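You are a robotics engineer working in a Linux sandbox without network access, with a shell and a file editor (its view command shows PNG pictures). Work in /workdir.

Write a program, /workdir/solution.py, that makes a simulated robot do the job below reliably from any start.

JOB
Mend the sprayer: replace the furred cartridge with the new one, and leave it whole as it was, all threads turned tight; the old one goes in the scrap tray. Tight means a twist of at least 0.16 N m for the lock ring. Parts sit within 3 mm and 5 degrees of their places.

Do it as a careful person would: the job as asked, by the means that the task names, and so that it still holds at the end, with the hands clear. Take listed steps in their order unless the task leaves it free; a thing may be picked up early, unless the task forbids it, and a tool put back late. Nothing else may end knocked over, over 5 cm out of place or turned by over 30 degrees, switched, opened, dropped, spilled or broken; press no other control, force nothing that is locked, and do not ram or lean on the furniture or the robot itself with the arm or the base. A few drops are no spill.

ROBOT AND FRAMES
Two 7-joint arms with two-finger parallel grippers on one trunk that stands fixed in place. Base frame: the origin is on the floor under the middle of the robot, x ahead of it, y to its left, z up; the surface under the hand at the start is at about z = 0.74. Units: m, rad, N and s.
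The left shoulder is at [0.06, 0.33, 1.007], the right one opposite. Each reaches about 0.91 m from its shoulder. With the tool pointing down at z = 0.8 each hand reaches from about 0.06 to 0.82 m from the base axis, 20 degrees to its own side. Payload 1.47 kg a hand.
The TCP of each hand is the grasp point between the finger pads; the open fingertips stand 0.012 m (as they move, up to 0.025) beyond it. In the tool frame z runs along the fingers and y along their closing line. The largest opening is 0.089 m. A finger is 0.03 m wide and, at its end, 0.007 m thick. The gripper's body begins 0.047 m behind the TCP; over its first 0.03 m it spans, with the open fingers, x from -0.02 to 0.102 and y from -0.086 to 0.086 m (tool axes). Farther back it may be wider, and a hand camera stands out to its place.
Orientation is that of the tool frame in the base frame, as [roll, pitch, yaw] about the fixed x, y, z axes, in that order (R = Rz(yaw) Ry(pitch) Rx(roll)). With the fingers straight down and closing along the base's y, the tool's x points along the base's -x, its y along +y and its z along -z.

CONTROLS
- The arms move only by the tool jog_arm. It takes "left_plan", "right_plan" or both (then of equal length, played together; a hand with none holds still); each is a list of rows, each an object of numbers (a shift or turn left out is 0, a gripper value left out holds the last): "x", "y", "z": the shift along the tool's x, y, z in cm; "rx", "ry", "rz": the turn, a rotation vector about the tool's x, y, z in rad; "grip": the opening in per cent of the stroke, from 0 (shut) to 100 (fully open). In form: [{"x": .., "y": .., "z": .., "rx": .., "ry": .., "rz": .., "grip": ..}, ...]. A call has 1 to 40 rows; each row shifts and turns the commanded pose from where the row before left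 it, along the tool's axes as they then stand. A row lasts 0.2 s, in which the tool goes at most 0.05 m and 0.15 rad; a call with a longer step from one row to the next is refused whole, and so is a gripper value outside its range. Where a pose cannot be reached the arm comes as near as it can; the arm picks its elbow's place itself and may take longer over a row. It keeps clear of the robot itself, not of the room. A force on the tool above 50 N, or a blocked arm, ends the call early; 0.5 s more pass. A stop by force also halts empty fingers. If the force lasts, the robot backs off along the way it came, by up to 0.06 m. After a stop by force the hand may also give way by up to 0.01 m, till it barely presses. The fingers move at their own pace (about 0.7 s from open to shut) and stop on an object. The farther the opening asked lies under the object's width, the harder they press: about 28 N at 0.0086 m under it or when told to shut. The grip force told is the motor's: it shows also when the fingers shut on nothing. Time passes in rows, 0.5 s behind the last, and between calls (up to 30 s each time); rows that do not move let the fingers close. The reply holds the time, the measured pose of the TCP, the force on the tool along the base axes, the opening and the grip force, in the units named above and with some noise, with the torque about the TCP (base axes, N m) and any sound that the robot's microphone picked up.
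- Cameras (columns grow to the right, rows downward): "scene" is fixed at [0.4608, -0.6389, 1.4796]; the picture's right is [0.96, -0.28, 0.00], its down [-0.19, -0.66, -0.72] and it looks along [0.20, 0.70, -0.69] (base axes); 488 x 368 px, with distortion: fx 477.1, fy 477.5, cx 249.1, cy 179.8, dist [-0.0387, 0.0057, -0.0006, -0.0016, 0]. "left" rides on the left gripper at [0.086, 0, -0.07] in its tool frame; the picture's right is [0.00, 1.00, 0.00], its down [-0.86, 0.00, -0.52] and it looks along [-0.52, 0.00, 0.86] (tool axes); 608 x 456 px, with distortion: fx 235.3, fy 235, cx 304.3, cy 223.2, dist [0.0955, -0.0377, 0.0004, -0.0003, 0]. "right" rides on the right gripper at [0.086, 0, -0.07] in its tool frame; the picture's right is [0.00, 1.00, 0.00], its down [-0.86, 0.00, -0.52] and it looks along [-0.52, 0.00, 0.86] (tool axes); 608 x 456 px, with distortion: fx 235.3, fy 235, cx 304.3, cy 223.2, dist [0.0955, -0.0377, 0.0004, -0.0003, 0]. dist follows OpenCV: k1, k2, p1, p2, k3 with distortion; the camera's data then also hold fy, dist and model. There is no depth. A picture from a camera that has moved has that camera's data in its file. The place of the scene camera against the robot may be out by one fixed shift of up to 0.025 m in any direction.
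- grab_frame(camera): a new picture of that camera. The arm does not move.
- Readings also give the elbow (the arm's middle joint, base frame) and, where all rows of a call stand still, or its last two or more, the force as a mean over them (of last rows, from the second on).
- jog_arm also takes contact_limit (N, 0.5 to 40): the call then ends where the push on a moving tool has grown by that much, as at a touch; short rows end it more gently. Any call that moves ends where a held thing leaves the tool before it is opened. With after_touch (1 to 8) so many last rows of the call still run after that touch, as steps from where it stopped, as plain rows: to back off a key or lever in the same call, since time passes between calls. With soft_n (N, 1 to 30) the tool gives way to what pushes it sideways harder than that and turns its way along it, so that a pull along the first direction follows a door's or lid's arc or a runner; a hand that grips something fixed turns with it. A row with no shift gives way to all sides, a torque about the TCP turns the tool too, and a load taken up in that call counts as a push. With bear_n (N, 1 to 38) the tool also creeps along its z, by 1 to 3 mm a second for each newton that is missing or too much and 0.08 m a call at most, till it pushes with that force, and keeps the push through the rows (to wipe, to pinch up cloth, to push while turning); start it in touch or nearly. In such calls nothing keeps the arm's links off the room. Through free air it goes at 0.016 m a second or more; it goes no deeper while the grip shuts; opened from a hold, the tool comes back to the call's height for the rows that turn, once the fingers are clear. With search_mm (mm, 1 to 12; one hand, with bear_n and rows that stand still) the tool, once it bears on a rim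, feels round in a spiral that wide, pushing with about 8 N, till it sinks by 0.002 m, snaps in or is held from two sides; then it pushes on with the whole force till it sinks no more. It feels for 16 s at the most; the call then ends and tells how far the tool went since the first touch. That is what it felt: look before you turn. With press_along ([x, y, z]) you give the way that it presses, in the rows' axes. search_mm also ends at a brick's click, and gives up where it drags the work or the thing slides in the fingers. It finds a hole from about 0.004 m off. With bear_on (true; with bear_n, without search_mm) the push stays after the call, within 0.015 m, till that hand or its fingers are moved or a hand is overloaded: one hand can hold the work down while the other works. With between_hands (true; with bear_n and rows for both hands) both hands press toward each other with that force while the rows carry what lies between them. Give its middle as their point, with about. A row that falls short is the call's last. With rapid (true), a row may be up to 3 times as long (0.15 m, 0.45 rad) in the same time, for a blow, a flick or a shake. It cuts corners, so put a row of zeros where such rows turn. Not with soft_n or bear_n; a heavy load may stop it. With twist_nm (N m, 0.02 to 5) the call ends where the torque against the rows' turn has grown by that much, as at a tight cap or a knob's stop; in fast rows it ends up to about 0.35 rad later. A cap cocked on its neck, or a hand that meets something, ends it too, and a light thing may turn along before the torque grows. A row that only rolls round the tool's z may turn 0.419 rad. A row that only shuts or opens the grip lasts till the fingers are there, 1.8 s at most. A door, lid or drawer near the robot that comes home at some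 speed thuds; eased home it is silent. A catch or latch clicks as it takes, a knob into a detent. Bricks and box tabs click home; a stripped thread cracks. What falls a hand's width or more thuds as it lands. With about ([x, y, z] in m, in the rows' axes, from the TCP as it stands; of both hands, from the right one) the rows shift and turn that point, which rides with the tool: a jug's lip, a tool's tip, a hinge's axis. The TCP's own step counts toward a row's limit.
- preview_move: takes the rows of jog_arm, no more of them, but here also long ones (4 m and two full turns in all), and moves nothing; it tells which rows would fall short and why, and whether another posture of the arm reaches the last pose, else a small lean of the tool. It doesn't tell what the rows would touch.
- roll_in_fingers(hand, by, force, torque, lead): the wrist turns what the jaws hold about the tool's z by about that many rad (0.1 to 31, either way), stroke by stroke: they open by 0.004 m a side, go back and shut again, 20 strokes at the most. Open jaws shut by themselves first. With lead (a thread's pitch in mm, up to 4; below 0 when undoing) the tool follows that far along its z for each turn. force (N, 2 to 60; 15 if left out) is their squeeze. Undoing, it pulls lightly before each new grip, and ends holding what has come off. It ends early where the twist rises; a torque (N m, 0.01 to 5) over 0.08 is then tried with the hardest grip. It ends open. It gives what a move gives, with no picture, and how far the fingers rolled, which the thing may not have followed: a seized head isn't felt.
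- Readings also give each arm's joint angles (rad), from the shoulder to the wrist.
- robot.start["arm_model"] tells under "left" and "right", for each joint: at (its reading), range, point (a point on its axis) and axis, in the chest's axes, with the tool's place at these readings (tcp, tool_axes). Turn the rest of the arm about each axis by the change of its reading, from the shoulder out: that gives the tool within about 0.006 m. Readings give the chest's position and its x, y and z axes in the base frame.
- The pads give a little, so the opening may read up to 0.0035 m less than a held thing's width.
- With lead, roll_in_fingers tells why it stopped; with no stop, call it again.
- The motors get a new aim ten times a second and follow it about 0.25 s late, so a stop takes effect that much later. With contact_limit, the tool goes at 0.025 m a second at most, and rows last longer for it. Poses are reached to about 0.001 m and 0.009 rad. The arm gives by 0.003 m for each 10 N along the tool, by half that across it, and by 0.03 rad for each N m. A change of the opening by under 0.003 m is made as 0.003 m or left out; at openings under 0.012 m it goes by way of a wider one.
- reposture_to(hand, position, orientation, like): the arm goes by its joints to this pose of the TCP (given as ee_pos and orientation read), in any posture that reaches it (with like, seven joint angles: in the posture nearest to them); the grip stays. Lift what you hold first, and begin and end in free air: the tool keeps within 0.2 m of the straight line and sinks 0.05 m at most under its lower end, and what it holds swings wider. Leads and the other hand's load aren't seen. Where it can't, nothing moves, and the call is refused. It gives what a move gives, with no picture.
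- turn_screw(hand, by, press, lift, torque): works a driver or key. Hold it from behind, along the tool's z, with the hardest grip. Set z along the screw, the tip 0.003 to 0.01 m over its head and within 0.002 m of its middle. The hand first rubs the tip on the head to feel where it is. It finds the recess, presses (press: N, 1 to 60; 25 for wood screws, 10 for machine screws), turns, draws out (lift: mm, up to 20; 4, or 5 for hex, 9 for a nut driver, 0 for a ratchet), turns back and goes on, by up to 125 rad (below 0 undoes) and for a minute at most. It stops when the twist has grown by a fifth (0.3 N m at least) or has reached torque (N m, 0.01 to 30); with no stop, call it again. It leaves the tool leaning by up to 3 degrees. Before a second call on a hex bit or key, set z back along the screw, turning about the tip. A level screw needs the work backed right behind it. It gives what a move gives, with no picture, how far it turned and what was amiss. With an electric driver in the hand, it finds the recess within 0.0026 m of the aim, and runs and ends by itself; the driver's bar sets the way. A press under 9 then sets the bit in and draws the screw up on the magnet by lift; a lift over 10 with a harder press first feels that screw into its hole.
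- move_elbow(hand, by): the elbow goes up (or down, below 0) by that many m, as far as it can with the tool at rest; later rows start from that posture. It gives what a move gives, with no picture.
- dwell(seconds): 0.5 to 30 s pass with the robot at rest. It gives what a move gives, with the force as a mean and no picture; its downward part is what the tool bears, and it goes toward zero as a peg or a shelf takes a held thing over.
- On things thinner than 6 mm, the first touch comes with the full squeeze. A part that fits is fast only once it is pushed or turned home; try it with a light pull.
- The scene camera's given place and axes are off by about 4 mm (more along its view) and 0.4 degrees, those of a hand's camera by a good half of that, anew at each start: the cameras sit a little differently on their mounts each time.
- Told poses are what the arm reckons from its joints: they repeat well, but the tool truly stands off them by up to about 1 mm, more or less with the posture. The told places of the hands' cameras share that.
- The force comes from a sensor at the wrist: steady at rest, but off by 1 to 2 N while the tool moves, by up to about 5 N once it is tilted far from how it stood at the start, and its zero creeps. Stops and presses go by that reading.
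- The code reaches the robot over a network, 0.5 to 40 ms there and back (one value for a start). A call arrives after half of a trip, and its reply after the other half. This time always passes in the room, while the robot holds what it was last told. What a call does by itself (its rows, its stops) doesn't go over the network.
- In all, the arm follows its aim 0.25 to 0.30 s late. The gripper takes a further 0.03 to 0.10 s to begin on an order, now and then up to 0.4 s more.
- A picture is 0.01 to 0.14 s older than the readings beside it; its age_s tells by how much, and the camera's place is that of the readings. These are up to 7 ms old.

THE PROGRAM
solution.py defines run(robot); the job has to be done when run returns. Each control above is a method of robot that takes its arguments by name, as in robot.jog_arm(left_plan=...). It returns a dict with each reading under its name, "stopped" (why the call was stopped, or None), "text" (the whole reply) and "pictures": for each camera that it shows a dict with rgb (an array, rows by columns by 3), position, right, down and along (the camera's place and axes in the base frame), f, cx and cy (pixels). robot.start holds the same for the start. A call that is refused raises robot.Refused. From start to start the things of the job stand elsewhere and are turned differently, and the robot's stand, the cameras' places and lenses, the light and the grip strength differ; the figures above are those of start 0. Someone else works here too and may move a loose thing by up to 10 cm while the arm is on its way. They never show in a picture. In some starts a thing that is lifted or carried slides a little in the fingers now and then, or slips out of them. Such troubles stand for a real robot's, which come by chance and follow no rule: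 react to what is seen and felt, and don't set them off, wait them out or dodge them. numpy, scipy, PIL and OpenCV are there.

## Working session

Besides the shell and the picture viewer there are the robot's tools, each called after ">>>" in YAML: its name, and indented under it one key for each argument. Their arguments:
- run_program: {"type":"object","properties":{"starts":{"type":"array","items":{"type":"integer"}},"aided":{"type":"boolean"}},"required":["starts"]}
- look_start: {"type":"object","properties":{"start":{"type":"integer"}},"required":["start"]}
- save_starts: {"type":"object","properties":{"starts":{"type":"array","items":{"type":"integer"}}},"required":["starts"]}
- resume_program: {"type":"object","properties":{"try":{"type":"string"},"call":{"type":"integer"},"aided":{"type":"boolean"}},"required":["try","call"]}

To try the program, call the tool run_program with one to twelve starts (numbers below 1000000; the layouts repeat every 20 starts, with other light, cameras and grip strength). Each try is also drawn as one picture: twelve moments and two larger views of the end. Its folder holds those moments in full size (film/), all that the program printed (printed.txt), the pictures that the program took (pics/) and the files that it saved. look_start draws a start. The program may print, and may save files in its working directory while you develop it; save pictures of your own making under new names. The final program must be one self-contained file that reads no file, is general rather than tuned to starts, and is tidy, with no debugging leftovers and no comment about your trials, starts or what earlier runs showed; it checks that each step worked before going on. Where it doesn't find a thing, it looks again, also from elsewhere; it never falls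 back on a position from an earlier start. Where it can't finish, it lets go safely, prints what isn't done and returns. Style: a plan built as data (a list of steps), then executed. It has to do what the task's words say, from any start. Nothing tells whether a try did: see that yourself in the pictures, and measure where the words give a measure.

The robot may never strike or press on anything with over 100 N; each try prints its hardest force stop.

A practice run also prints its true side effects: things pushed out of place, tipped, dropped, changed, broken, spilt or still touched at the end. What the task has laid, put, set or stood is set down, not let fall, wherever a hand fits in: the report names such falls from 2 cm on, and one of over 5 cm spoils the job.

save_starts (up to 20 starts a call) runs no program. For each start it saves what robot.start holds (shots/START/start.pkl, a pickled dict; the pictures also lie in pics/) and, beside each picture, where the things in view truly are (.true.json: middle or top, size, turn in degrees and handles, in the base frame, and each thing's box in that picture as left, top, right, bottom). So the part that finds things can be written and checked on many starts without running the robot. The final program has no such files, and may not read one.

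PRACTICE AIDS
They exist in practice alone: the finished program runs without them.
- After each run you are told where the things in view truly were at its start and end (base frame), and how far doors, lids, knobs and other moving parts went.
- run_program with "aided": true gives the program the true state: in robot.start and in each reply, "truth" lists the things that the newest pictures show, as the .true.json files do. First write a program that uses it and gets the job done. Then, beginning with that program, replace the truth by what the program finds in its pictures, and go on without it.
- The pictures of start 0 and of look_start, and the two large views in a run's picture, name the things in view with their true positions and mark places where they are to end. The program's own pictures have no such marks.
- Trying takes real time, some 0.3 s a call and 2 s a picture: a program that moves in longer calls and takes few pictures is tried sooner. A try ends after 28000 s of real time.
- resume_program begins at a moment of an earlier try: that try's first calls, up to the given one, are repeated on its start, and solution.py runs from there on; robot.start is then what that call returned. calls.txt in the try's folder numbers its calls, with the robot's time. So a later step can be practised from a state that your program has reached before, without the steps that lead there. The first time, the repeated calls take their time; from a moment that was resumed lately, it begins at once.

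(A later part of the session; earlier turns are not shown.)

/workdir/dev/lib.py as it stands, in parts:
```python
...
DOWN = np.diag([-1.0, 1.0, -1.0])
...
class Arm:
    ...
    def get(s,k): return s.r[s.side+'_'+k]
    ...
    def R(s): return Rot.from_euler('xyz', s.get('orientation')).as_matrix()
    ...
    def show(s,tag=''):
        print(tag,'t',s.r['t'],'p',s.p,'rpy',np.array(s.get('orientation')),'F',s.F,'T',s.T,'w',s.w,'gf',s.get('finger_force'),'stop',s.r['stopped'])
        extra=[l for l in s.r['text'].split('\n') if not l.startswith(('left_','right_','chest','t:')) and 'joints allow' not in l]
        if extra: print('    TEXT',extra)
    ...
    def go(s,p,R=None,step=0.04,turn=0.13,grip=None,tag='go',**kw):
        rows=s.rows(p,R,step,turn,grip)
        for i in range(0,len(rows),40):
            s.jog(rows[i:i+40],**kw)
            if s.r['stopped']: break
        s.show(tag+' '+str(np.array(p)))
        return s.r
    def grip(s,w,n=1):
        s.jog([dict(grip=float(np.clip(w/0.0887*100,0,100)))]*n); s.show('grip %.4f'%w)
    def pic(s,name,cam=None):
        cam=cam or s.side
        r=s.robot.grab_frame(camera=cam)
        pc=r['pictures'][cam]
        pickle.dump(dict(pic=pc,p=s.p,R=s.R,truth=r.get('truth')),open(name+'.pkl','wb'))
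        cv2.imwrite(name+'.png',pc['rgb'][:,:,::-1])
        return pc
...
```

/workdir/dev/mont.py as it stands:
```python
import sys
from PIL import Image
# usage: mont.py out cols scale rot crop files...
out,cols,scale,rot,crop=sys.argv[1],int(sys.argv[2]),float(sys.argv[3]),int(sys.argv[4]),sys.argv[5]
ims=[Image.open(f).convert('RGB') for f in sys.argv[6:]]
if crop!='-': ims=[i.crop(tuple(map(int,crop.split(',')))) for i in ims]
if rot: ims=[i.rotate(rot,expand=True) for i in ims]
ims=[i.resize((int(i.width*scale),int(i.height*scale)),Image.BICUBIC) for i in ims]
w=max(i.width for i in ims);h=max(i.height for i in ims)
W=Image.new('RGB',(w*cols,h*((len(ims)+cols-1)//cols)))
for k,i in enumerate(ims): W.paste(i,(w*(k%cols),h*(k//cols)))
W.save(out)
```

```bash
cd /workdir; R=runs/005_start0; grep -v -E "new cart|bumper|scrap|tray|leaflet" $R/printed.txt | cut -c1-170; python3 dev/mont.py pics/v.png 5 1.5 180 174,130,434,380 $R/{h0,p1,p2,h1,p3,p4,h2,k0,k1,q0,q1,q2,q3,q4}.png; tail -3 $R/calls.txt
```

```text
go [0.62 0.03 0.86] t 151.1 p [0.6205 0.0297 0.8611] rpy [ 3.135 -0.007  2.613] F [ 0.  -0.3 -0.6] T [0.04 0.   0.  ] w 0.0551 gf 27.7 stop None
go [0.62 0.03 0.91] t 152.1 p [0.6197 0.0304 0.9103] rpy [ 3.135 -0.009  2.614] F [-0.2 -0.4 -0.8] T [ 0.06 -0.02  0.  ] w 0.0551 gf 28.1 stop None
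go [0.62 0.03 0.91] t 154.5 p [0.6205 0.0302 0.9097] rpy [ 3.14  -0.002  3.121] F [ 0.1  0.1 -0.6] T [-0.02  0.02  0.  ] w 0.0551 gf 28.0 stop None
go [0.56 0.31 0.91] t 157.5 p [0.5666 0.3108 0.9111] rpy [ 3.14  -0.002  3.119] F [-0.5 -0.1 -0.4] T [ 0.01 -0.06  0.  ] w 0.0551 gf 27.9 stop None
go [0.56  0.31  0.778] t 158.9 p [0.5663 0.3107 0.7786] rpy [3.14  0.    3.119] F [-0.1 -0.4 -0.7] T [ 0.05 -0.03  0.01] w 0.0551 gf 27.5 stop None
go [0.56 0.31 0.76] t 161.0 p [0.5665 0.311  0.7694] rpy [ 3.14  -0.002  3.12 ] F [-0.1  0.3  0.5] T [-0.05 -0.03  0.  ] w 0.0551 gf 27.6 stop stopped in row 8 (left hand
    TEXT ["stopped in row 8 (left hand): the force on the tool changed by as much as was asked; the commanded pose now lies on the row's line, as far along as the tool go
grip 0.0750 t 161.9 p [0.5665 0.311  0.7694] rpy [ 3.14  -0.002  3.12 ] F [0.1 0.  0.3] T [0.   0.02 0.01] w 0.0755 gf 0.0 stop None
go [0.56 0.31 0.91] t 163.3 p [0.5594 0.3103 0.9098] rpy [3.14 0.   3.12] F [-0.1  0.  -0.1] T [ 0.02 -0.02  0.01] w 0.0755 gf 0.1 stop None
go [0.62 0.03 0.91] t 165.5 p [0.6203 0.0312 0.9102] rpy [ 3.138 -0.002  3.122] F [ 0.  -0.2  0.6] T [ 0.03 -0.02  0.01] w 0.0755 gf 0.0 stop None
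       swirl ring [0.62, 0.03, 0.828] [0.034, 0.034, 0.021] yaw -90.0 tilt 0 [0.818, 0.839]
       spray rose [0.62, 0.03, 0.84] [0.041, 0.041, 0.02] yaw -90.0 tilt 0 [0.83, 0.85]
       lock ring [0.567, 0.311, 0.762] [0.056, 0.056, 0.037] yaw -37.0 tilt 0 [0.744, 0.781]
go [0.62  0.03  0.856] t 166.7 p [0.6207 0.0304 0.8559] rpy [3.14 0.   3.12] F [-0.3 -0.4  0. ] T [ 0.06 -0.05  0.01] w 0.0755 gf 0.0 stop None
grip 0.0450 t 167.7 p [0.6208 0.0305 0.8559] rpy [3.14 0.   3.12] F [-0.2 -0.4  0. ] T [ 0.06 -0.03  0.  ] w 0.0449 gf 0.0 stop None
grip 0.0000 t 169.2 p [0.6208 0.0305 0.8559] rpy [3.14 0.   3.12] F [-0.5 -0.5  0.2] T [ 0.08 -0.06  0.01] w 0.0408 gf 27.6 stop None
go [0.62  0.03  0.858] t 170.1 p [0.6208 0.0307 0.8579] rpy [3.14 0.   3.12] F [-0.2 -0.3 -0.2] T [ 0.04 -0.03  0.01] w 0.0408 gf 27.4 stop None
go [0.62 0.03 0.86] t 170.8 p [0.6209 0.0308 0.8599] rpy [3.14 0.   3.12] F [-0.3 -0.2 -0.3] T [ 0.04 -0.05  0.  ] w 0.0408 gf 27.3 stop None
go [0.62  0.03  0.862] t 171.6 p [0.6208 0.0308 0.8621] rpy [3.14 0.   3.12] F [-0.1 -0.3  0. ] T [ 0.05 -0.02  0.  ] w 0.0408 gf 27.9 stop None
go [0.62  0.03  0.864] t 172.4 p [0.6206 0.0307 0.8643] rpy [3.14 0.   3.12] F [ 0.  -0.2  0.1] T [0.03 0.   0.  ] w 0.0408 gf 27.8 stop None
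go [0.62  0.03  0.866] t 173.1 p [0.6206 0.0305 0.8663] rpy [3.14 0.   3.12] F [-0.4 -0.3  0.2] T [ 0.03 -0.06  0.01] w 0.0408 gf 27.8 stop None
go [0.62  0.03  0.868] t 173.9 p [0.6207 0.0305 0.8684] rpy [3.14 0.   3.12] F [-0.1  0.2  0.1] T [-0.03 -0.01  0.01] w 0.0408 gf 27.7 stop None
go [0.62 0.03 0.91] t 175.0 p [0.6204 0.0305 0.9101] rpy [3.14 0.   3.12] F [-0.3 -0.1  0.4] T [ 0.02 -0.05  0.01] w 0.0408 gf 27.4 stop None
       swirl ring [0.62, 0.03, 0.829] [0.034, 0.034, 0.021] yaw -90.0 tilt 0 [0.818, 0.839]
       spray rose [0.62, 0.031, 0.895] [0.041, 0.041, 0.02] yaw -90.0 tilt 0 [0.885, 0.905]
       lock ring [0.567, 0.311, 0.762] [0.056, 0.056, 0.037] yaw -37.0 tilt 0 [0.744, 0.781]
       furred cartridge [0.62, 0.03, 0.818] [0.018, 0.018, 0.04] yaw -90.0 tilt 0 [0.798, 0.838]
go [0.655 0.21  0.91 ] t 176.7 p [0.6555 0.2104 0.9109] rpy [ 3.141 -0.002  3.119] F [ 0.2 -0.2 -0.1] T [0.03 0.03 0.01] w 0.0408 gf 27.8 stop None
go [0.655 0.21  0.778] t 178.1 p [0.6554 0.2103 0.778 ] rpy [3.14 0.   3.12] F [ 0.2 -0.4  0.1] T [0.06 0.04 0.01] w 0.0408 gf 27.8 stop None
go [0.655 0.21  0.76 ] t 180.0 p [0.6552 0.2101 0.77  ] rpy [3.14 0.   3.12] F [0.  0.  0.5] T [ 0.01 -0.03  0.01] w 0.0408 gf 27.8 stop stopped in row 7 (left hand): the
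    TEXT ["stopped in row 7 (left hand): the force on the tool changed by as much as was asked; the commanded pose now lies on the row's line, as far along as the tool go
grip 0.0600 t 181.2 p [0.6552 0.2101 0.77  ] rpy [3.14 0.   3.12] F [-0.1 -0.1  0.4] T [ 0.01 -0.02  0.  ] w 0.0598 gf 0.0 stop None
go [0.655 0.21  0.91 ] t 182.6 p [0.6557 0.2103 0.9096] rpy [3.14 0.   3.12] F [0.2 0.1 0.5] T [0.   0.03 0.01] w 0.0598 gf 0.1 stop None
go [0.62 0.03 0.91] t 184.2 p [0.6209 0.0301 0.9097] rpy [ 3.138 -0.002  3.122] F [-0.3  0.   0. ] T [ 0.   -0.05  0.01] w 0.0598 gf 0.0 stop None
go [0.62  0.03  0.842] t 185.2 p [0.6209 0.0295 0.8419] rpy [ 3.14  -0.002  3.12 ] F [-0.3 -0.3  0.2] T [ 0.03 -0.04  0.01] w 0.0598 gf 0.0 stop None
grip 0.0450 t 186.2 p [0.6208 0.0297 0.8418] rpy [ 3.14  -0.002  3.12 ] F [-0.1  0.   0.3] T [ 0.   -0.01  0.01] w 0.0449 gf 0.0 stop None
grip 0.0000 t 187.6 p [0.6208 0.0299 0.843 ] rpy [3.14 0.   3.12] F [-0.2 -0.6  2.3] T [0.06 0.01 0.  ] w 0.034 gf 27.7 stop None
go [0.62  0.03  0.844] t 188.3 p [0.6209 0.0298 0.8435] rpy [3.14 0.   3.12] F [-0.2 -0.4  0.4] T [ 0.05 -0.03  0.  ] w 0.034 gf 27.6 stop None
go [0.62  0.03  0.846] t 189.1 p [0.621  0.0299 0.8462] rpy [3.141 0.    3.12 ] F [-0.1 -0.1  0.3] T [ 0.01 -0.01  0.01] w 0.034 gf 27.6 stop None
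go [0.62  0.03  0.848] t 189.9 p [0.6209 0.0298 0.8479] rpy [3.141 0.    3.12 ] F [-0.2  0.1  0.1] T [-0.02 -0.02  0.  ] w 0.034 gf 27.8 stop None
go [0.62 0.03 0.85] t 190.7 p [0.6209 0.0298 0.8499] rpy [3.141 0.    3.12 ] F [ 0.3 -0.4  0.1] T [0.06 0.05 0.  ] w 0.034 gf 27.6 stop None
go [0.62  0.03  0.852] t 191.4 p [0.6211 0.0298 0.8522] rpy [3.141 0.    3.12 ] F [ 0.2 -0.4  0.4] T [0.05 0.03 0.01] w 0.034 gf 27.6 stop None
go [0.62  0.03  0.854] t 192.2 p [0.6213 0.0299 0.8542] rpy [3.14 0.   3.12] F [ 0.2 -0.3  0.2] T [0.05 0.03 0.  ] w 0.034 gf 27.6 stop None
go [0.62 0.03 0.91] t 193.2 p [0.621  0.0307 0.9102] rpy [3.14 0.   3.12] F [ 0.1 -0.3  0.4] T [0.04 0.02 0.  ] w 0.034 gf 28.0 stop None
       swirl ring [0.62, 0.031, 0.896] [0.034, 0.034, 0.021] yaw -90.0 tilt 0 [0.885, 0.906]
       spray rose [0.655, 0.21, 0.754] [0.041, 0.041, 0.02] yaw -90.0 tilt 0 [0.744, 0.764]
       lock ring [0.567, 0.311, 0.762] [0.056, 0.056, 0.037] yaw -37.0 tilt 0 [0.744, 0.781]
       furred cartridge [0.62, 0.03, 0.818] [0.018, 0.018, 0.04] yaw -90.0 tilt 0 [0.798, 0.838]
132 193.2 s grab_frame
133 193.2 s grab_frame
134 193.3 s grab_frame
```

View /workdir/pics/v.png

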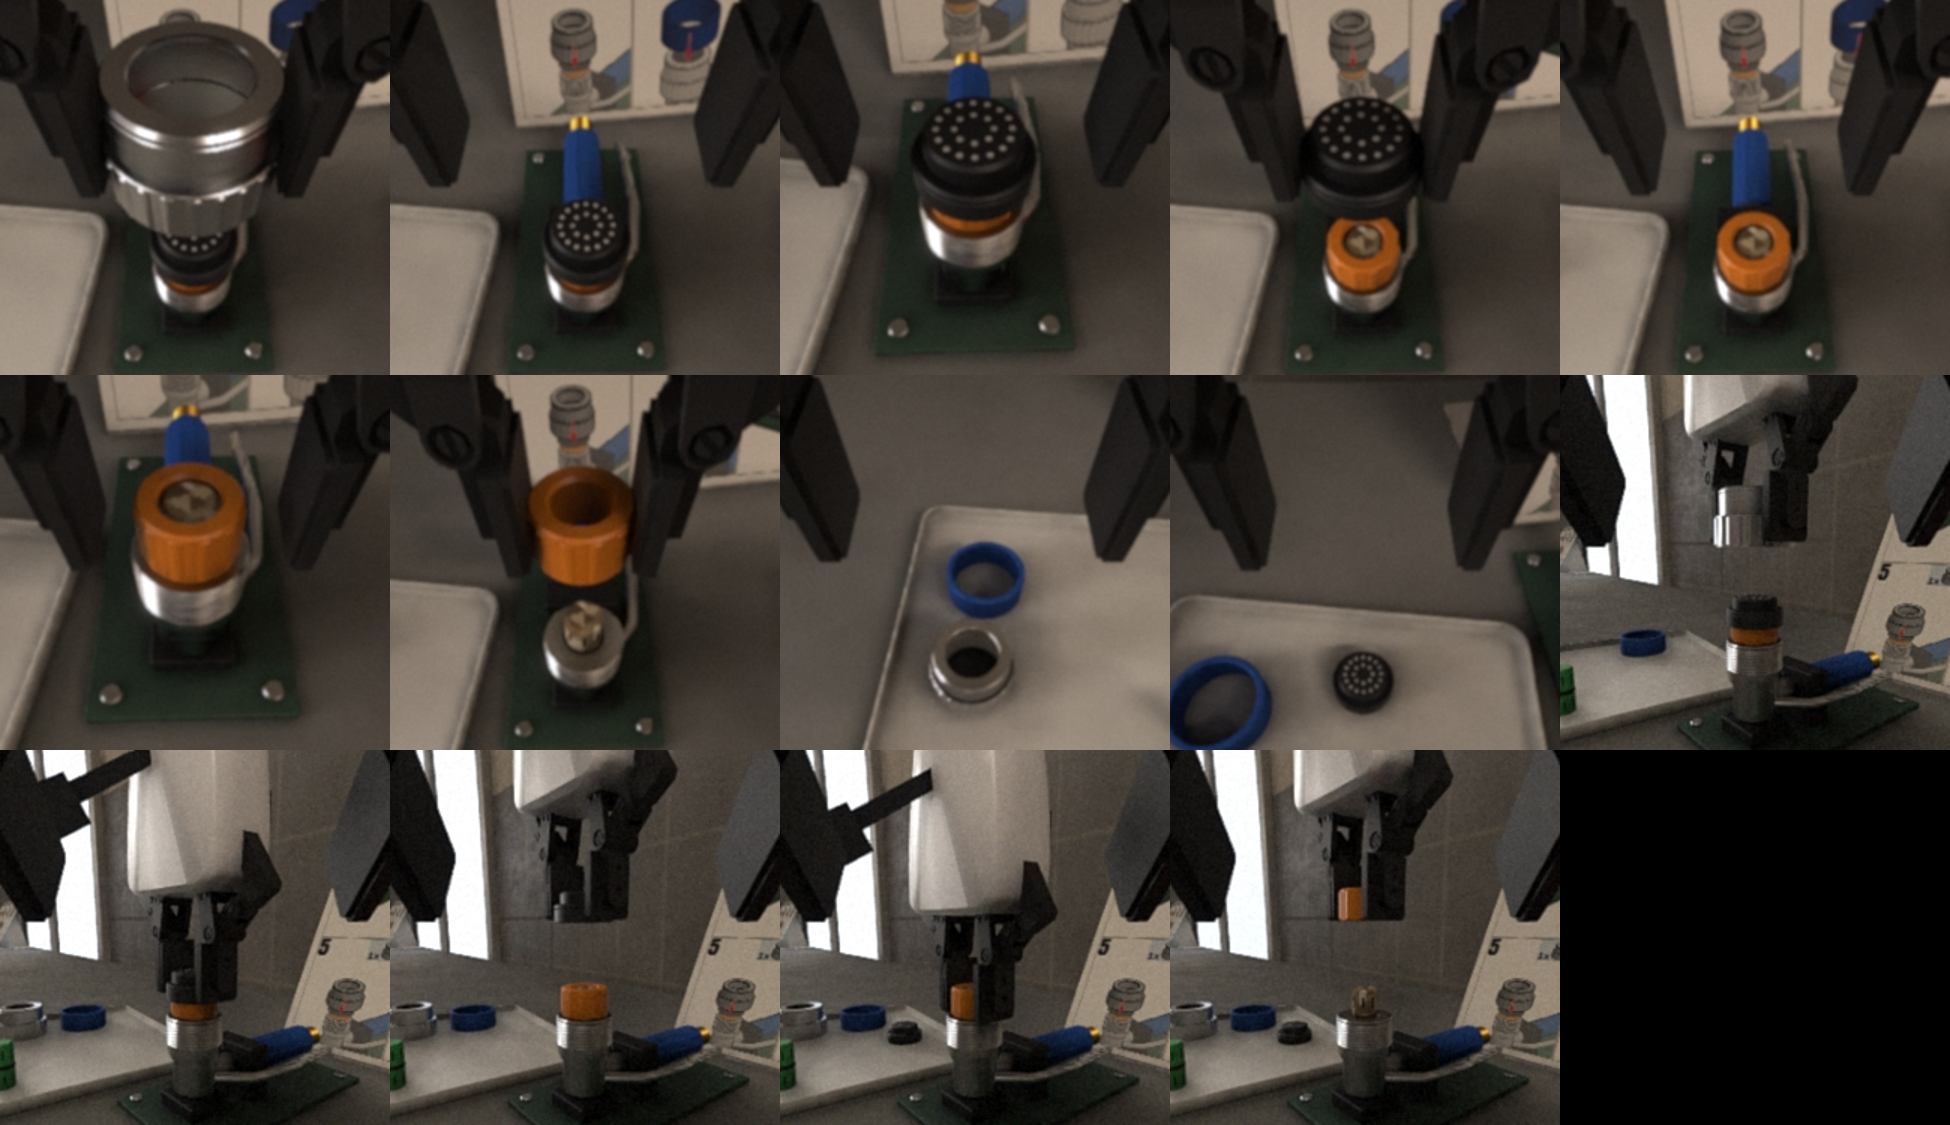

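```bash
cd /workdir; cat >> dev/lib.py <<'E'
def tr(robot,*names,cam='right'):
    r=robot.grab_frame(camera=cam)
    for t in r.get('truth') or []:
        if any(n in t['name'] for n in names): print('      ',t['name'],t.get('centre'),'yaw',t.get('yaw'),'tilt',t.get('tilt'),t.get('foot_top_z'))
Z=np.array([0,0,1.0])
def fine(A,p,R=DOWN,n=4):
    A.go(p,R)
    for k in range(n):
        e=np.array(p)-A.p; a=Rot.from_matrix(R@A.R.T).as_rotvec()
        if np.linalg.norm(e)<0.0005 and np.linalg.norm(a)<0.004: break
        g=1 if np.linalg.norm(e)>0.0015 else 0.6
        A.cp=A.cp-g*e; A.cR=Rot.from_rotvec(-a*(1 if np.linalg.norm(a)>0.005 else 0.5)).as_matrix()@A.cR
        A.go(p,R,tag='fix')
E
cat > dev/e5.py <<'E'
def run(robot):
    A=Arm(robot,'left'); B=Arm(robot,'right')
    S=np.array([0.62,0.03,0.0])
    fine(A,S+Z*0.91)
    def park(P,zl,w,n,R=DOWN):
        A.go(P+Z*0.91,R); A.go(P+Z*(zl+0.008))
        A.go(P+Z*(zl-0.01),step=0.002,contact_limit=3)
        A.grip(w); A.go(P+Z*0.91); A.pic(n)
    park(np.array([0.58,0.22,0]),0.77,0.055,'k0')
    A.go(S+Z*0.91); A.pic('p1'); 
    fine(A,S+Z*0.846); A.pic('p2'); A.grip(0.025); A.grip(0.0); 
    for k in range(13): A.go(A.cp+Z*0.002)
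    A.go(S+Z*0.91); A.pic('h1'); tr(robot,'cart')
    A.go(S+Z*0.91+[0,0.03,0]);A.pic('e1')
    park(np.array([0.52,0.245,0]),0.79,0.04,'k1')
    A.go(S+Z*0.87); A.pic('e2'); A.go(S+Z*0.91)
    N=np.array([0.518,0.165,0])
    A.go(N+Z*0.91);A.go(N+Z*0.83); A.pic('n0'); fine(A,N+Z*0.791); A.pic('n1'); A.grip(0.025); A.grip(0.0)
    A.go(N+Z*0.91); fine(A,S+Z*0.88); A.pic('n2'); tr(robot,'cart'); B.pic('q0')
E
cat dev/lib.py dev/e5.py > solution.py
```

```text
(no output)
```

>>> resume_program:
  try: "runs/005_start0"
  call: 134
  aided: true

```text
start 0: the program ran to its end; ended at 248 s after 68 calls; force stops 0; side effects: spray new is still touched; picture: runs/006_start0/film.png
truly, at the start (base frame, m): new cartridge middle [0.518, 0.165, 0.764], turned -97.0 degrees; spray rose middle [0.62, 0.03, 0.84], turned -90.0 degrees; lock ring middle [0.62, 0.03, 0.827], turned -90.0 degrees; rubber bumper middle [0.62, 0.03, 0.84], turned -90.0 degrees; spray scrap top [0.64, -0.21, 0.744], turned -90.0 degrees; white parts tray middle [0.593, 0.236, 0.746], turned -97.0 degrees; scrap tray middle [0.64, -0.21, 0.755], turned -90.0 degrees
truly, at the end (base frame, m): new cartridge middle [0.619, 0.031, 0.854], turned -97.0 degrees; swirl ring middle [0.581, 0.219, 0.754], turned -89.0 degrees; spray rose middle [0.655, 0.21, 0.754], turned -90.0 degrees; lock ring middle [0.567, 0.311, 0.762], turned -37.0 degrees; rubber bumper middle [0.639, 0.299, 0.756], turned -90.0 degrees; furred cartridge middle [0.52, 0.246, 0.764], turned -90.0 degrees; spray scrap top [0.64, -0.21, 0.744], turned -90.0 degrees; scrap tray middle [0.64, -0.21, 0.755], turned -90.0 degrees; white parts tray middle [0.593, 0.236, 0.746], turned -97.0 degrees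; sprayer leaflet middle [0.916, -0.109, 0.873], turned -85.0 degrees
0.1 stop None
    TEXT ['left hand out of reach, approached as far as the arm can: row 1 (row 1: joint 7 at its end (1 is at the shoulder); short by 0.016 m and 0.0 rad)']
go [0.518 0.165 0.91 ] t 235.2 p [0.5189 0.1651 0.9104] rpy [-3.138  0.     3.138] F [-0.1 -0.1  0.4] T [0.02 0.   0.  ] w 0.0394 gf 0.1 stop None
go [0.518 0.165 0.83 ] t 236.3 p [0.519  0.1649 0.8299] rpy [-3.142 -0.004  3.138] F [ 0.3 -0.1  0.2] T [0.   0.05 0.01] w 0.0394 gf 0.1 stop None
go [0.518 0.165 0.791] t 237.3 p [0.5195 0.1653 0.7916] rpy [-3.142 -0.002  3.138] F [-0.2 -0.2  0.3] T [ 0.02 -0.02  0.01] w 0.0394 gf 0.1 stop None
fix [0.518 0.165 0.791] t 238.1 p [0.5181 0.1643 0.7904] rpy [-3.142 -0.002  3.138] F [ 0.  -0.2  0.4] T [0.03 0.01 0.01] w 0.0394 gf 0.0 stop None
fix [0.518 0.165 0.791] t 238.8 p [0.5181 0.1643 0.7905] rpy [-3.142 -0.002  3.138] F [ 0.1 -0.2  0.5] T [0.02 0.02 0.01] w 0.0394 gf 0.1 stop None
fix [0.518 0.165 0.791] t 239.6 p [0.5173 0.1661 0.7917] rpy [-3.138  0.007 -3.136] F [-0.1 -0.1  0.4] T [0.01 0.   0.  ] w 0.0394 gf 0.0 stop None
fix [0.518 0.165 0.791] t 240.4 p [0.5182 0.1646 0.7906] rpy [ 3.141 -0.002  3.138] F [ 0.  -0.2  0.1] T [0.02 0.   0.01] w 0.0394 gf 0.0 stop None
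grip 0.0250 t 241.4 p [0.5182 0.1646 0.7907] rpy [3.133 0.    3.138] F [-0.2 -0.4  0.3] T [ 0.06 -0.02  0.  ] w 0.0248 gf 0.1 stop None
grip 0.0000 t 242.3 p [0.5182 0.1645 0.7906] rpy [3.133 0.    3.138] F [-0.1 -0.3  0.5] T [ 0.04 -0.01  0.  ] w 0.018 gf 28.2 stop None
go [0.518 0.165 0.91 ] t 243.5 p [0.5181 0.1643 0.9105] rpy [3.133 0.    3.138] F [ 0.1 -0.2  0.2] T [0.01 0.01 0.01] w 0.018 gf 27.7 stop None
go [0.62 0.03 0.88] t 245.2 p [0.62   0.0293 0.8794] rpy [ 3.138 -0.002  3.138] F [ 0.1 -0.3  0.1] T [0.03 0.02 0.01] w 0.018 gf 27.9 stop None
fix [0.62 0.03 0.88] t 246.0 p [0.6201 0.0294 0.8793] rpy [ 3.137 -0.002  3.138] F [ 0.2 -0.2  0. ] T [0.03 0.03 0.01] w 0.018 gf 27.6 stop None
fix [0.62 0.03 0.88] t 246.8 p [0.6199 0.0296 0.8793] rpy [-3.135  0.005 -3.136] F [ 0.2 -0.4  0.1] T [0.06 0.03 0.01] w 0.018 gf 28.3 stop None
fix [0.62 0.03 0.88] t 247.5 p [0.6201 0.0298 0.8804] rpy [ 3.138 -0.001  3.138] F [0.3 0.  0.1] T [-0.01  0.05  0.01] w 0.018 gf 27.7 stop None
fix [0.62 0.03 0.88] t 248.3 p [0.6196 0.0308 0.8801] rpy [-3.138 -0.003 -3.136] F [ 0.3 -0.3  0.4] T [0.03 0.04 0.01] w 0.018 gf 27.9 stop None
       new cartridge [0.619, 0.031, 0.854] yaw -97.0 tilt 1 [0.834, 0.874]
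       furred cartridge [0.52, 0.246, 0.764] yaw -90.0 tilt 0 [0.744, 0.784]
```

```bash
cd /workdir; R=runs/006_start0; cat $R/printed.txt | grep -v "stopped in row" | sed 's/rpy \[[^]]*\]//' | cut -c1-150 | head -50; python3 dev/mont.py pics/v.png 5 1.5 180 174,130,434,380 $R/{k0,p1,p2,h1,e1,k1,e2,n0,n1,n2}.png; tail -1 $R/calls.txt
```

```text
go [0.62 0.03 0.91] t 194.0 p [0.6201 0.0294 0.9101]  F [ 0.4  0.1 -0.3] T [-0.01  0.04  0.01] w 0.034 gf 27.7 stop None
fix [0.62 0.03 0.91] t 194.8 p [0.6185 0.0278 0.9085]  F [ 0.2 -0.1  0.5] T [0.01 0.04 0.01] w 0.034 gf 28.2 stop None
fix [0.62 0.03 0.91] t 195.6 p [0.6185 0.028  0.9095]  F [ 0.3 -0.2  0.3] T [0.03 0.05 0.  ] w 0.034 gf 27.9 stop None
fix [0.62 0.03 0.91] t 196.3 p [0.619  0.029  0.9095]  F [0.2 0.1 0.3] T [-0.02  0.04  0.01] w 0.034 gf 27.9 stop None
fix [0.62 0.03 0.91] t 197.1 p [0.6185 0.028  0.9086]  F [-0.1  0.   0.4] T [ 0.   -0.02  0.01] w 0.034 gf 28.6 stop None
go [0.58 0.22 0.91] t 198.7 p [0.5805 0.2185 0.9089]  F [-0.3 -0.7  0.2] T [ 0.1  -0.05  0.  ] w 0.034 gf 27.8 stop None
go [0.58  0.22  0.778] t 200.2 p [0.5812 0.2189 0.777 ]  F [-0.2 -0.1  0.2] T [ 0.01 -0.03  0.01] w 0.034 gf 28.1 stop None
grip 0.0550 t 203.1 p [0.5816 0.2193 0.7689]  F [0.1 0.1 0.4] T [-0.01  0.01  0.01] w 0.0547 gf 0.0 stop None
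go [0.58 0.22 0.91] t 204.4 p [0.5792 0.2195 0.9104]  F [-0.1 -0.1  0.2] T [ 0.02 -0.01  0.01] w 0.0547 gf 0.0 stop None
go [0.62 0.03 0.91] t 206.0 p [0.6198 0.0293 0.9108]  F [0.2 0.6 0.1] T [-0.08  0.02  0.  ] w 0.0547 gf 0.1 stop None
go [0.62  0.03  0.846] t 207.0 p [0.6193 0.0297 0.8464]  F [-0.1  0.2  0.7] T [-0.03 -0.01  0.  ] w 0.0547 gf 0.0 stop None
fix [0.62  0.03  0.846] t 207.8 p [0.6194 0.0293 0.8463]  F [-0.1  0.3  0.5] T [-0.05  0.    0.01] w 0.0547 gf 0.0 stop None
fix [0.62  0.03  0.846] t 208.6 p [0.6206 0.0302 0.8456]  F [ 0.  -0.2  0.5] T [0.02 0.   0.01] w 0.0547 gf 0.1 stop None
fix [0.62  0.03  0.846] t 209.3 p [0.6195 0.0304 0.8465]  F [-0.1 -0.2  0.5] T [ 0.02 -0.02  0.01] w 0.0547 gf 0.0 stop None
fix [0.62  0.03  0.846] t 210.1 p [0.6194 0.0297 0.8462]  F [ 0.  -0.3  0.5] T [0.05 0.   0.01] w 0.0547 gf 0.2 stop None
grip 0.0250 t 211.3 p [0.6205 0.0293 0.8464]  F [ 0.1 -0.4  0.3] T [0.06 0.02 0.01] w 0.0248 gf 0.0 stop None
grip 0.0000 t 212.3 p [0.6206 0.0295 0.8464]  F [0.  0.3 0.6] T [ 0.06 -0.02  0.01] w 0.018 gf 27.7 stop None
go [0.62  0.03  0.848] t 213.1 p [0.6204 0.0297 0.8476]  F [-0.1  0.7  0.1] T [ 0.   -0.02  0.  ] w 0.018 gf 27.7 stop None
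go [0.62 0.03 0.85] t 213.8 p [0.6202 0.0295 0.8502]  F [-0.1  0.3 -0.2] T [-0.02 -0.03  0.01] w 0.018 gf 27.8 stop None
go [0.62  0.03  0.852] t 214.6 p [0.6203 0.0295 0.8521]  F [-0.2  0.5  0.2] T [-0.05 -0.02  0.01] w 0.018 gf 28.2 stop None
go [0.62  0.03  0.854] t 215.3 p [0.6203 0.0296 0.854 ]  F [0.1 0.  0.1] T [0.   0.03 0.  ] w 0.018 gf 28.2 stop None
go [0.62  0.03  0.856] t 216.1 p [0.6205 0.0294 0.8561]  F [ 0.  -0.2  0.4] T [0.03 0.   0.  ] w 0.018 gf 28.2 stop None
go [0.62  0.03  0.858] t 216.9 p [0.6203 0.0296 0.8581]  F [ 0.3  0.  -0.2] T [0.   0.05 0.  ] w 0.018 gf 27.2 stop None
go [0.62 0.03 0.86] t 217.6 p [0.6203 0.0299 0.8596]  F [ 0.2  0.  -0.2] T [0.   0.03 0.01] w 0.018 gf 28.0 stop None
go [0.62  0.03  0.862] t 218.4 p [0.6205 0.0299 0.8623]  F [ 0.  -0.5 -0.1] T [0.07 0.   0.01] w 0.018 gf 27.7 stop None
go [0.62  0.03  0.864] t 219.2 p [0.6204 0.0297 0.8637]  F [ 0.2 -0.5 -0.1] T [0.06 0.04 0.  ] w 0.018 gf 27.7 stop None
go [0.62  0.03  0.866] t 219.9 p [0.6205 0.0298 0.8661]  F [ 0.1 -0.2  0. ] T [0.03 0.02 0.  ] w 0.018 gf 27.6 stop None
go [0.62  0.03  0.868] t 220.7 p [0.6203 0.03   0.8683]  F [0.1 0.  0.3] T [-0.01  0.03  0.  ] w 0.018 gf 27.2 stop None
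go [0.62 0.03 0.87] t 221.5 p [0.6204 0.0299 0.8697]  F [-0.2 -0.3  0.7] T [ 0.05 -0.01  0.01] w 0.018 gf 28.0 stop None
go [0.62  0.03  0.872] t 222.2 p [0.62   0.0298 0.8716]  F [-0.3 -0.2  0.2] T [ 0.03 -0.03  0.  ] w 0.018 gf 27.7 stop None
go [0.62 0.03 0.91] t 223.0 p [0.6201 0.0296 0.8908]  F [0.1 0.  0.7] T [0.   0.02 0.  ] w 0.018 gf 28.0 stop None
    TEXT ['left hand out of reach, approached as far as the arm can: row 1 (row 1: joint 7 at its end (1 is at the shoulder); short by 0.019 m and 0.0
       new cartridge [0.518, 0.165, 0.764] yaw -97.0 tilt 0 [0.744, 0.784]
       furred cartridge [0.62, 0.03, 0.863] yaw -90.0 tilt 0 [0.843, 0.883]
go [0.62 0.06 0.91] t 224.0 p [0.6198 0.0597 0.9099]  F [-0.1 -0.2  0.1] T [ 0.03 -0.02  0.01] w 0.018 gf 28.0 stop None
go [0.52  0.245 0.91 ] t 225.8 p [0.5205 0.2449 0.9105]  F [ 0.  -0.6  0.4] T [0.08 0.01 0.01] w 0.018 gf 27.6 stop None
go [0.52  0.245 0.798] t 227.0 p [0.5199 0.2455 0.7981]  F [ 0.3 -0.2  0. ] T [0.02 0.05 0.  ] w 0.018 gf 28.0 stop None
grip 0.0400 t 229.6 p [0.52   0.2455 0.7923]  F [-0.3 -0.2  0.2] T [ 0.03 -0.05  0.01] w 0.0394 gf 0.1 stop None
go [0.52  0.245 0.91 ] t 230.8 p [0.5199 0.2446 0.9101]  F [-0.3 -0.3  0.4] T [ 0.04 -0.03  0.01] w 0.0394 gf 0.0 stop None
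go [0.62 0.03 0.87] t 232.8 p [0.6205 0.0298 0.8691]  F [-0.2  0.1  0.3] T [-0.01 -0.04  0.01] w 0.0394 gf 0.0 stop None
go [0.62 0.03 0.91] t 233.6 p [0.6192 0.0299 0.8928]  F [ 0.  -0.4  0.3] T [0.06 0.01 0.01] w 0.0394 gf 0.1 stop None
    TEXT ['left hand out of reach, approached as far as the arm can: row 1 (row 1: joint 7 at its end (1 is at the shoulder); short by 0.016 m and 0.0
go [0.518 0.165 0.91 ] t 235.2 p [0.5189 0.1651 0.9104]  F [-0.1 -0.1  0.4] T [0.02 0.   0.  ] w 0.0394 gf 0.1 stop None
go [0.518 0.165 0.83 ] t 236.3 p [0.519  0.1649 0.8299]  F [ 0.3 -0.1  0.2] T [0.   0.05 0.01] w 0.0394 gf 0.1 stop None
go [0.518 0.165 0.791] t 237.3 p [0.5195 0.1653 0.7916]  F [-0.2 -0.2  0.3] T [ 0.02 -0.02  0.01] w 0.0394 gf 0.1 stop None
fix [0.518 0.165 0.791] t 238.1 p [0.5181 0.1643 0.7904]  F [ 0.  -0.2  0.4] T [0.03 0.01 0.01] w 0.0394 gf 0.0 stop None
fix [0.518 0.165 0.791] t 238.8 p [0.5181 0.1643 0.7905]  F [ 0.1 -0.2  0.5] T [0.02 0.02 0.01] w 0.0394 gf 0.1 stop None
fix [0.518 0.165 0.791] t 239.6 p [0.5173 0.1661 0.7917]  F [-0.1 -0.1  0.4] T [0.01 0.   0.  ] w 0.0394 gf 0.0 stop None
fix [0.518 0.165 0.791] t 240.4 p [0.5182 0.1646 0.7906]  F [ 0.  -0.2  0.1] T [0.02 0.   0.01] w 0.0394 gf 0.0 stop None
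grip 0.0250 t 241.4 p [0.5182 0.1646 0.7907]  F [-0.2 -0.4  0.3] T [ 0.06 -0.02  0.  ] w 0.0248 gf 0.1 stop None
202 248.4 s grab_frame
```

View /workdir/pics/v.png

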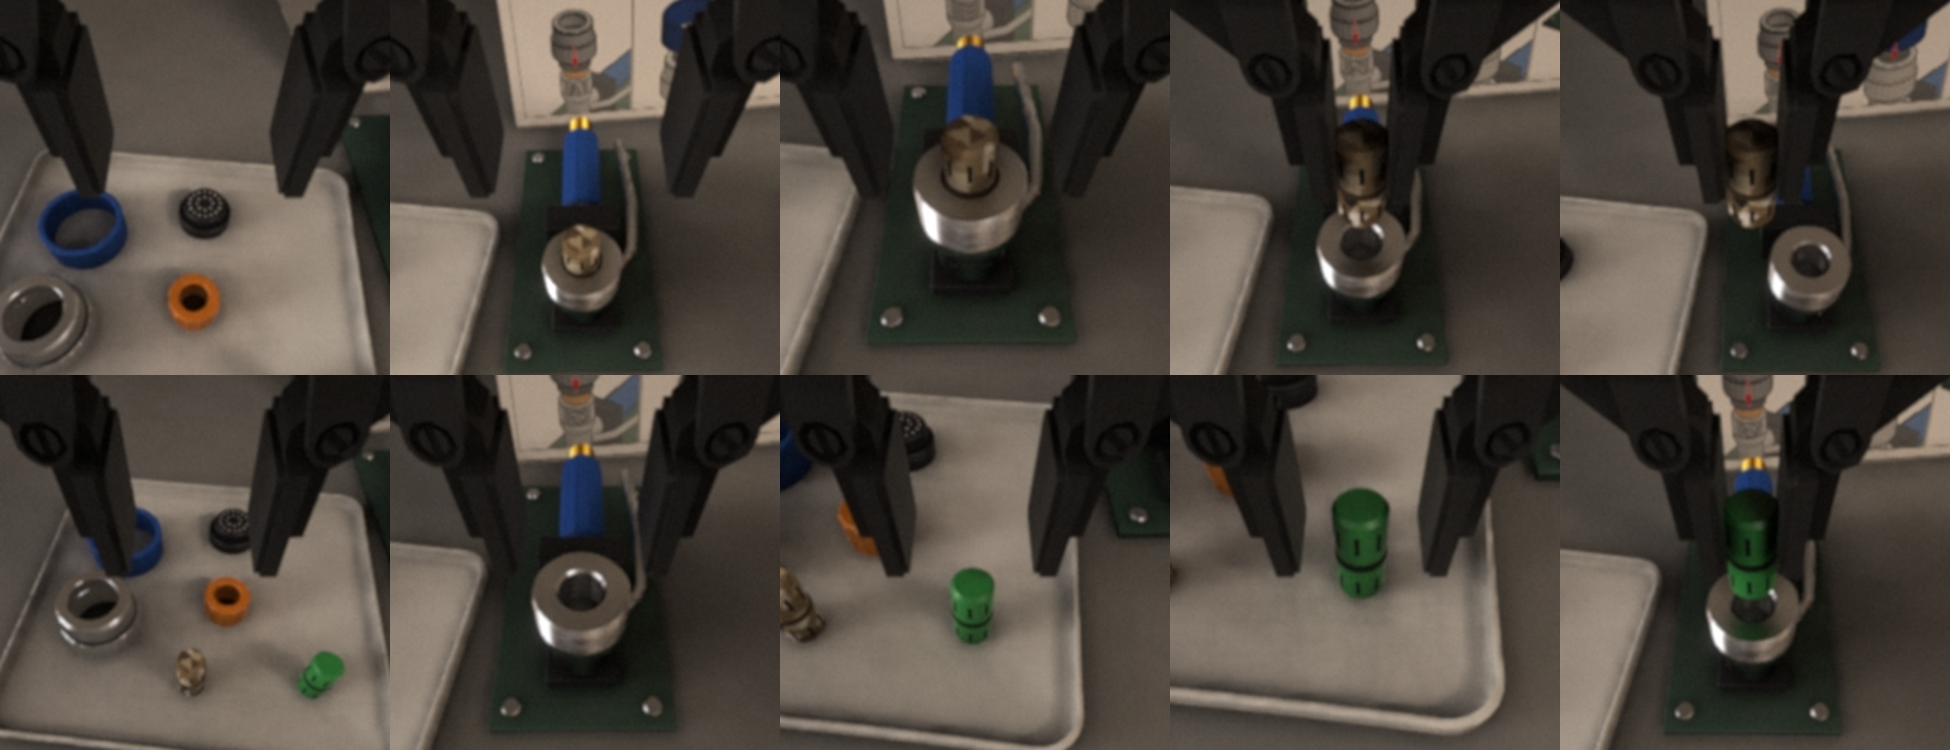

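```bash
cd /workdir; cat > dev/e6.py <<'E'
def run(robot):
    A=Arm(robot,'left'); B=Arm(robot,'right')
    S=np.array([0.62,0.03,0.0])
    _p=A.show
    import builtins
    def quiet(on): A.show=(lambda tag='':None) if on else _p
    def trial(name,top,seat,offs):
        for off in offs:
            quiet(True)
            o=np.array([off[0],off[1],0])/1000
            fine(A,S+o+Z*(top+0.004),n=2)
            quiet(False); print(name,off,'start',(A.p-S)*1000)
            quiet(True)
            A.go(A.cp*[1,1,0]+Z*(seat-0.003),step=0.002,contact_limit=8)
            print('    end',(A.p-S-Z*seat)*1000,A.F,A.T,A.w,A.r['stopped'] and 'stopped', 'heard' in A.r['text'] and A.r['text'].split('heard')[1][:20])
            A.go(A.cp*[1,1,0]+Z*(top+0.004),step=0.01)
        tr(robot,name)
    def pick(P,z,w):
        quiet(True)
        A.go(A.cp*[1,1,0]+Z*0.91,step=0.02); A.grip(w); A.go(P+Z*0.91); fine(A,P+Z*z,n=2); A.grip(0); A.go(P+Z*0.91,step=0.02); A.go(S+Z*0.91); quiet(False); A.show('picked')
    def seat(seatz,w,name):
        quiet(True)
        fine(A,S+Z*(seatz+0.025),n=2); quiet(False)
        A.go(A.cp*[1,1,0]+Z*(seatz-0.004),step=0.002,contact_limit=8); A.grip(w); tr(robot,name)
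    A.go(S+Z*0.875,DOWN)
    trial('new cart',0.865,0.845,[(0,0),(1,0),(2,0),(0,1),(0,2),(-1.5,0),(3,0)])
    seat(0.845,0.04,'new cart')
    pick(np.array([0.581,0.219,0]),0.771,0.055)
    trial('swirl',0.865,0.845,[(0,0),(1,0),(2,0),(0,1),(0,2),(-1.5,0),(3,0)])
    seat(0.845,0.055,'swirl')
    pick(np.array([0.655,0.21,0]),0.770,0.06)
    trial('rose',0.865,0.856,[(0,0),(1,0),(2,0),(0,1),(0,2),(-1.5,0),(3,0)])
    seat(0.856,0.06,'rose')
    pick(np.array([0.567,0.311,0]),0.769,0.075)
    trial('lock',0.876,0.839,[(0,0),(1,0),(2,0),(0,1),(0,2),(-1.5,0),(3,0),(0,0)])
E
cat dev/lib.py dev/e6.py > solution.py
```

```text
(no output)
```

>>> resume_program:
  try: "runs/006_start0"
  call: 202
  aided: true

```text
start 0: the program ran to its end; ended at 499 s after 181 calls; force stops 0; side effects: spray lock is still touched; picture: runs/007_start0/film.png
truly, at the start (base frame, m): new cartridge middle [0.518, 0.165, 0.764], turned -97.0 degrees; spray rose middle [0.62, 0.03, 0.84], turned -90.0 degrees; lock ring middle [0.62, 0.03, 0.827], turned -90.0 degrees; rubber bumper middle [0.62, 0.03, 0.84], turned -90.0 degrees; spray scrap top [0.64, -0.21, 0.744], turned -90.0 degrees; white parts tray middle [0.593, 0.236, 0.746], turned -97.0 degrees; scrap tray middle [0.64, -0.21, 0.755], turned -90.0 degrees
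truly, at the end (base frame, m): new cartridge middle [0.62, 0.031, 0.818], turned -103.0 degrees; swirl ring middle [0.62, 0.03, 0.829], turned -90.0 degrees; spray rose middle [0.62, 0.03, 0.84], turned -90.0 degrees; lock ring middle [0.62, 0.03, 0.874], turned -34.0 degrees; rubber bumper middle [0.639, 0.299, 0.756], turned -90.0 degrees; furred cartridge middle [0.52, 0.246, 0.764], turned -90.0 degrees; spray scrap top [0.64, -0.21, 0.744], turned -90.0 degrees; scrap tray middle [0.64, -0.21, 0.755], turned -90.0 degrees; white parts tray middle [0.593, 0.236, 0.746], turned -97.0 degrees; sprayer leaflet middle [0.916, -0.109, 0.873], turned -85.0 degrees
nd [ -1.    0.  -13.3] [1.8 0.3 6.1] [-0.05 -0.03  0.01] 0.0405 None False
rose (1, 0) start [  1.    0.6 869.1]
    end [ 1.1 -0.3 -2.9] [ 0.2 -0.1  0.7] [0.   0.03 0.  ] 0.0405 None False
rose (2, 0) start [  2.    0.1 868.6]
    end [ 2.2  0.1 -3.8] [ 0.3 -0.3  0.7] [0.04 0.04 0.01] 0.0405 None False
rose (0, 1) start [  0.    1.  868.8]
    end [ 0.1  0.9 -3.3] [0.2 0.3 0.7] [-0.05  0.04  0.01] 0.0405 None False
rose (0, 2) start [ -0.7   1.9 869.6]
    end [-0.6  1.9 -2.9] [0.1 0.1 0.6] [-0.02  0.01  0.02] 0.0405 None False
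rose (-1.5, 0) start [ -1.5  -0.9 868.5]
    end [-1.3 -0.7 -3.2] [0.2 0.6 0.6] [-0.1   0.03  0.01] 0.0405 None False
rose (3, 0) start [  2.8   0.4 868.8]
    end [ 3.1 -0.2 -3.5] [0.  0.2 0.8] [-0.04  0.01  0.01] 0.0405 None False
       spray rose [0.622, 0.03, 0.866] yaw -90.0 tilt 0 [0.856, 0.876]
go [0.62  0.03  0.852] t 418.1 p [0.6204 0.0298 0.852 ] rpy [ 3.141  0.    -3.138] F [0.  0.4 0.6] T [-0.07  0.01  0.01] w 0.0405 gf 27.1 stop None
grip 0.0600 t 419.3 p [0.6203 0.0297 0.8533] rpy [ 3.141  0.    -3.14 ] F [0.3 0.1 1. ] T [-0.03  0.05  0.01] w 0.0605 gf 0.0 stop None
       spray rose [0.619, 0.03, 0.84] yaw -89.0 tilt 0 [0.83, 0.85]
picked t 432.6 p [0.6185 0.0325 0.9072] rpy [ 3.14   0.004 -3.138] F [ 0.3  0.3 -0.1] T [-0.04  0.05  0.  ] w 0.0558 gf 27.8 stop None
    TEXT ['left hand out of reach, approached as far as the arm can: row 8 (row 8: joint 7 at its end (1 is at the shoulder); short by 0.003 m and 0.0 rad)']
lock (0, 0) start [ -0.2  -0.2 880.4]
    end [ 0.4  0.2 -1.3] [ 0.7 -0.5  2.8] [ 0.03 -0.01 -0.02] 0.0551 None False
lock (1, 0) start [  1.   -0.1 880.4]
    end [ 0.1  0.1 -1.1] [0.1 0.1 1.2] [-0.04  0.01  0.01] 0.0551 stopped False
lock (2, 0) start [  1.9   0.2 879.9]
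    end [ 1.4 -0.1  1.4] [-2.7  0.9  6.4] [-0.03  0.19 -0.01] 0.0551 None False
lock (0, 1) start [  0.2   0.9 880.2]
    end [ 0.3  0.1 -1. ] [-0.9 -1.2  3.3] [-0.11  0.02  0.03] 0.0551 None False
lock (0, 2) start [  0.4   2.3 880.3]
    end [ 0.3  0.3 -0.9] [ 3.5 -3.5  2.9] [-0.05  0.06  0.01] 0.0551 None False
lock (-1.5, 0) start [ -2.2  -0.3 880.8]
    end [-1.  -0.2  1.5] [ 2.8 -0.1  5.4] [-0.03 -0.12  0.01] 0.0551 None False
lock (3, 0) start [  2.5  -0.3 879.7]
    end [ 3.  -0.4 26.9] [0.6 0.6 0.5] [-0.07  0.1   0.01] 0.0551 stopped False
lock (0, 0) start [ -0.5   0.  880.4]
    end [ 0.   0.2 -1. ] [-1.6  1.2  3.1] [-0.1   0.07  0.01] 0.0551 None False
       lock ring [0.62, 0.03, 0.874] yaw -34.0 tilt 0 [0.856, 0.893]
```

```bash
cd /workdir; R=runs/007_start0; cat $R/printed.txt | grep -v "stopped in row" | sed 's/rpy \[[^]]*\]//' | cut -c1-150 | head -42;  tail -1 $R/calls.txt
```

```text
go [0.62  0.03  0.875] t 249.3 p [0.6204 0.0294 0.875 ]  F [-0.2 -0.2  0.5] T [ 0.02 -0.03  0.01] w 0.018 gf 27.7 stop None
new cart (0, 0) start [  0.    1.3 868.8]
    end [ 0.4  0.4 -0.2] [-0.2 -0.4  3.1] [0.04 0.03 0.01] 0.018 None False
new cart (1, 0) start [  0.4   0.4 869.3]
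    end [ 0.4  0.3 16.6] [-0.9 -0.2  0.1] [0.07 0.02 0.01] 0.018 stopped False
new cart (2, 0) start [  3.4   1.2 870.1]
    end [ 3.4  1.2 19.4] [ 0.5 -0.2  0.8] [0.04 0.04 0.01] 0.018 stopped False
new cart (0, 1) start [ -0.4   1.1 868.6]
    end [ 0.3  0.7 -0.3] [-1.4 -2.4  4.3] [-0.03  0.07  0.01] 0.018 None False
new cart (0, 2) start [  0.1   2.5 869.6]
    end [-0.1  0.9 -0.3] [ 0.3 -3.7  3.7] [-0.07 -0.05  0.01] 0.018 None False
new cart (-1.5, 0) start [ -1.3   0.5 869.2]
    end [-0.6  0.2 -0.2] [ 2.7 -0.1  4.6] [ 0.04 -0.06  0.02] 0.018 None False
new cart (3, 0) start [  3.    0.7 868.8]
    end [ 3.5  0.9 19.4] [0.1 0.1 0.7] [0.   0.   0.01] 0.0177 stopped False
       new cartridge [0.624, 0.031, 0.842] yaw -98.0 tilt 1 [0.822, 0.862]
go [0.62  0.03  0.841] t 300.5 p [0.6203 0.0301 0.8447]  F [-1.2  0.4  5.2] T [0.   0.11 0.01] w 0.0177 gf 27.7 stop None
grip 0.0400 t 302.1 p [0.6202 0.0301 0.8447]  F [0.1 0.2 0.4] T [-0.03  0.01  0.01] w 0.0394 gf 0.0 stop None
       new cartridge [0.621, 0.03, 0.818] yaw -98.0 tilt 0 [0.798, 0.838]
picked t 314.1 p [0.6198 0.0334 0.9103]  F [ 0.5 -0.1  0.4] T [0.01 0.07 0.01] w 0.034 gf 28.0 stop None
    TEXT ['left hand out of reach, approached as far as the arm can: row 5 (row 5: joint 7 at its end (1 is at the shoulder); short by 0.004 m and 0.0
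swirl (0, 0) start [ -0.1   0.1 868.7]
    end [ 0.2  0.  -0.2] [-0.4  0.2  5.4] [0.03 0.13 0.02] 0.034 None False
swirl (1, 0) start [  0.9  -0.2 869.1]
    end [ 0.9 -0.3 -0.1] [-0.3  0.2  3.8] [-0.01  0.07  0.02] 0.034 None False
swirl (2, 0) start [  1.6   0.5 869.5]
    end [ 1.8 -0.2 17.8] [-0.1  0.3  1.2] [-0.02  0.09  0.01] 0.034 stopped False
swirl (0, 1) start [  0.5   0.8 868.8]
    end [0.2 1.  0. ] [-1.   0.3  3.9] [-0.04 -0.04  0.02] 0.034 None False
swirl (0, 2) start [ -0.3   1.6 868.5]
    end [0.3 1.5 0.1] [-0.9 -0.5  5.3] [0.04 0.06 0.02] 0.034 None False
swirl (-1.5, 0) start [ -1.6   0.1 868.3]
    end [-1.1  0.  -0.2] [-0.8  0.2  5.5] [0.05 0.07 0.02] 0.034 None False
swirl (3, 0) start [  3.   -0.1 868.5]
    end [ 2.7 -0.2 18.1] [-0.6  0.3  1.3] [-0.02  0.02  0.01] 0.034 stopped False
       swirl ring [0.623, 0.03, 0.853] yaw -90.0 tilt 1 [0.842, 0.863]
go [0.62  0.03  0.841] t 362.4 p [0.6197 0.0302 0.845 ]  F [-1.   0.4  5.6] T [0.02 0.08 0.03] w 0.034 gf 28.0 stop None
grip 0.0550 t 364.0 p [0.6197 0.0303 0.845 ]  F [0.3 0.2 0.7] T [-0.03  0.05  0.01] w 0.0547 gf 0.1 stop None
       swirl ring [0.62, 0.03, 0.829] yaw -89.0 tilt 0 [0.818, 0.839]
picked t 377.0 p [0.6194 0.03   0.9103]  F [0.1 0.3 0.3] T [-0.05  0.01  0.01] w 0.0408 gf 27.6 stop None
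rose (0, 0) start [ -1.8   0.4 853.5]
    end [ -1.    0.  -13.3] [1.8 0.3 6.1] [-0.05 -0.03  0.01] 0.0405 None False
383 498.9 s grab_frame
```

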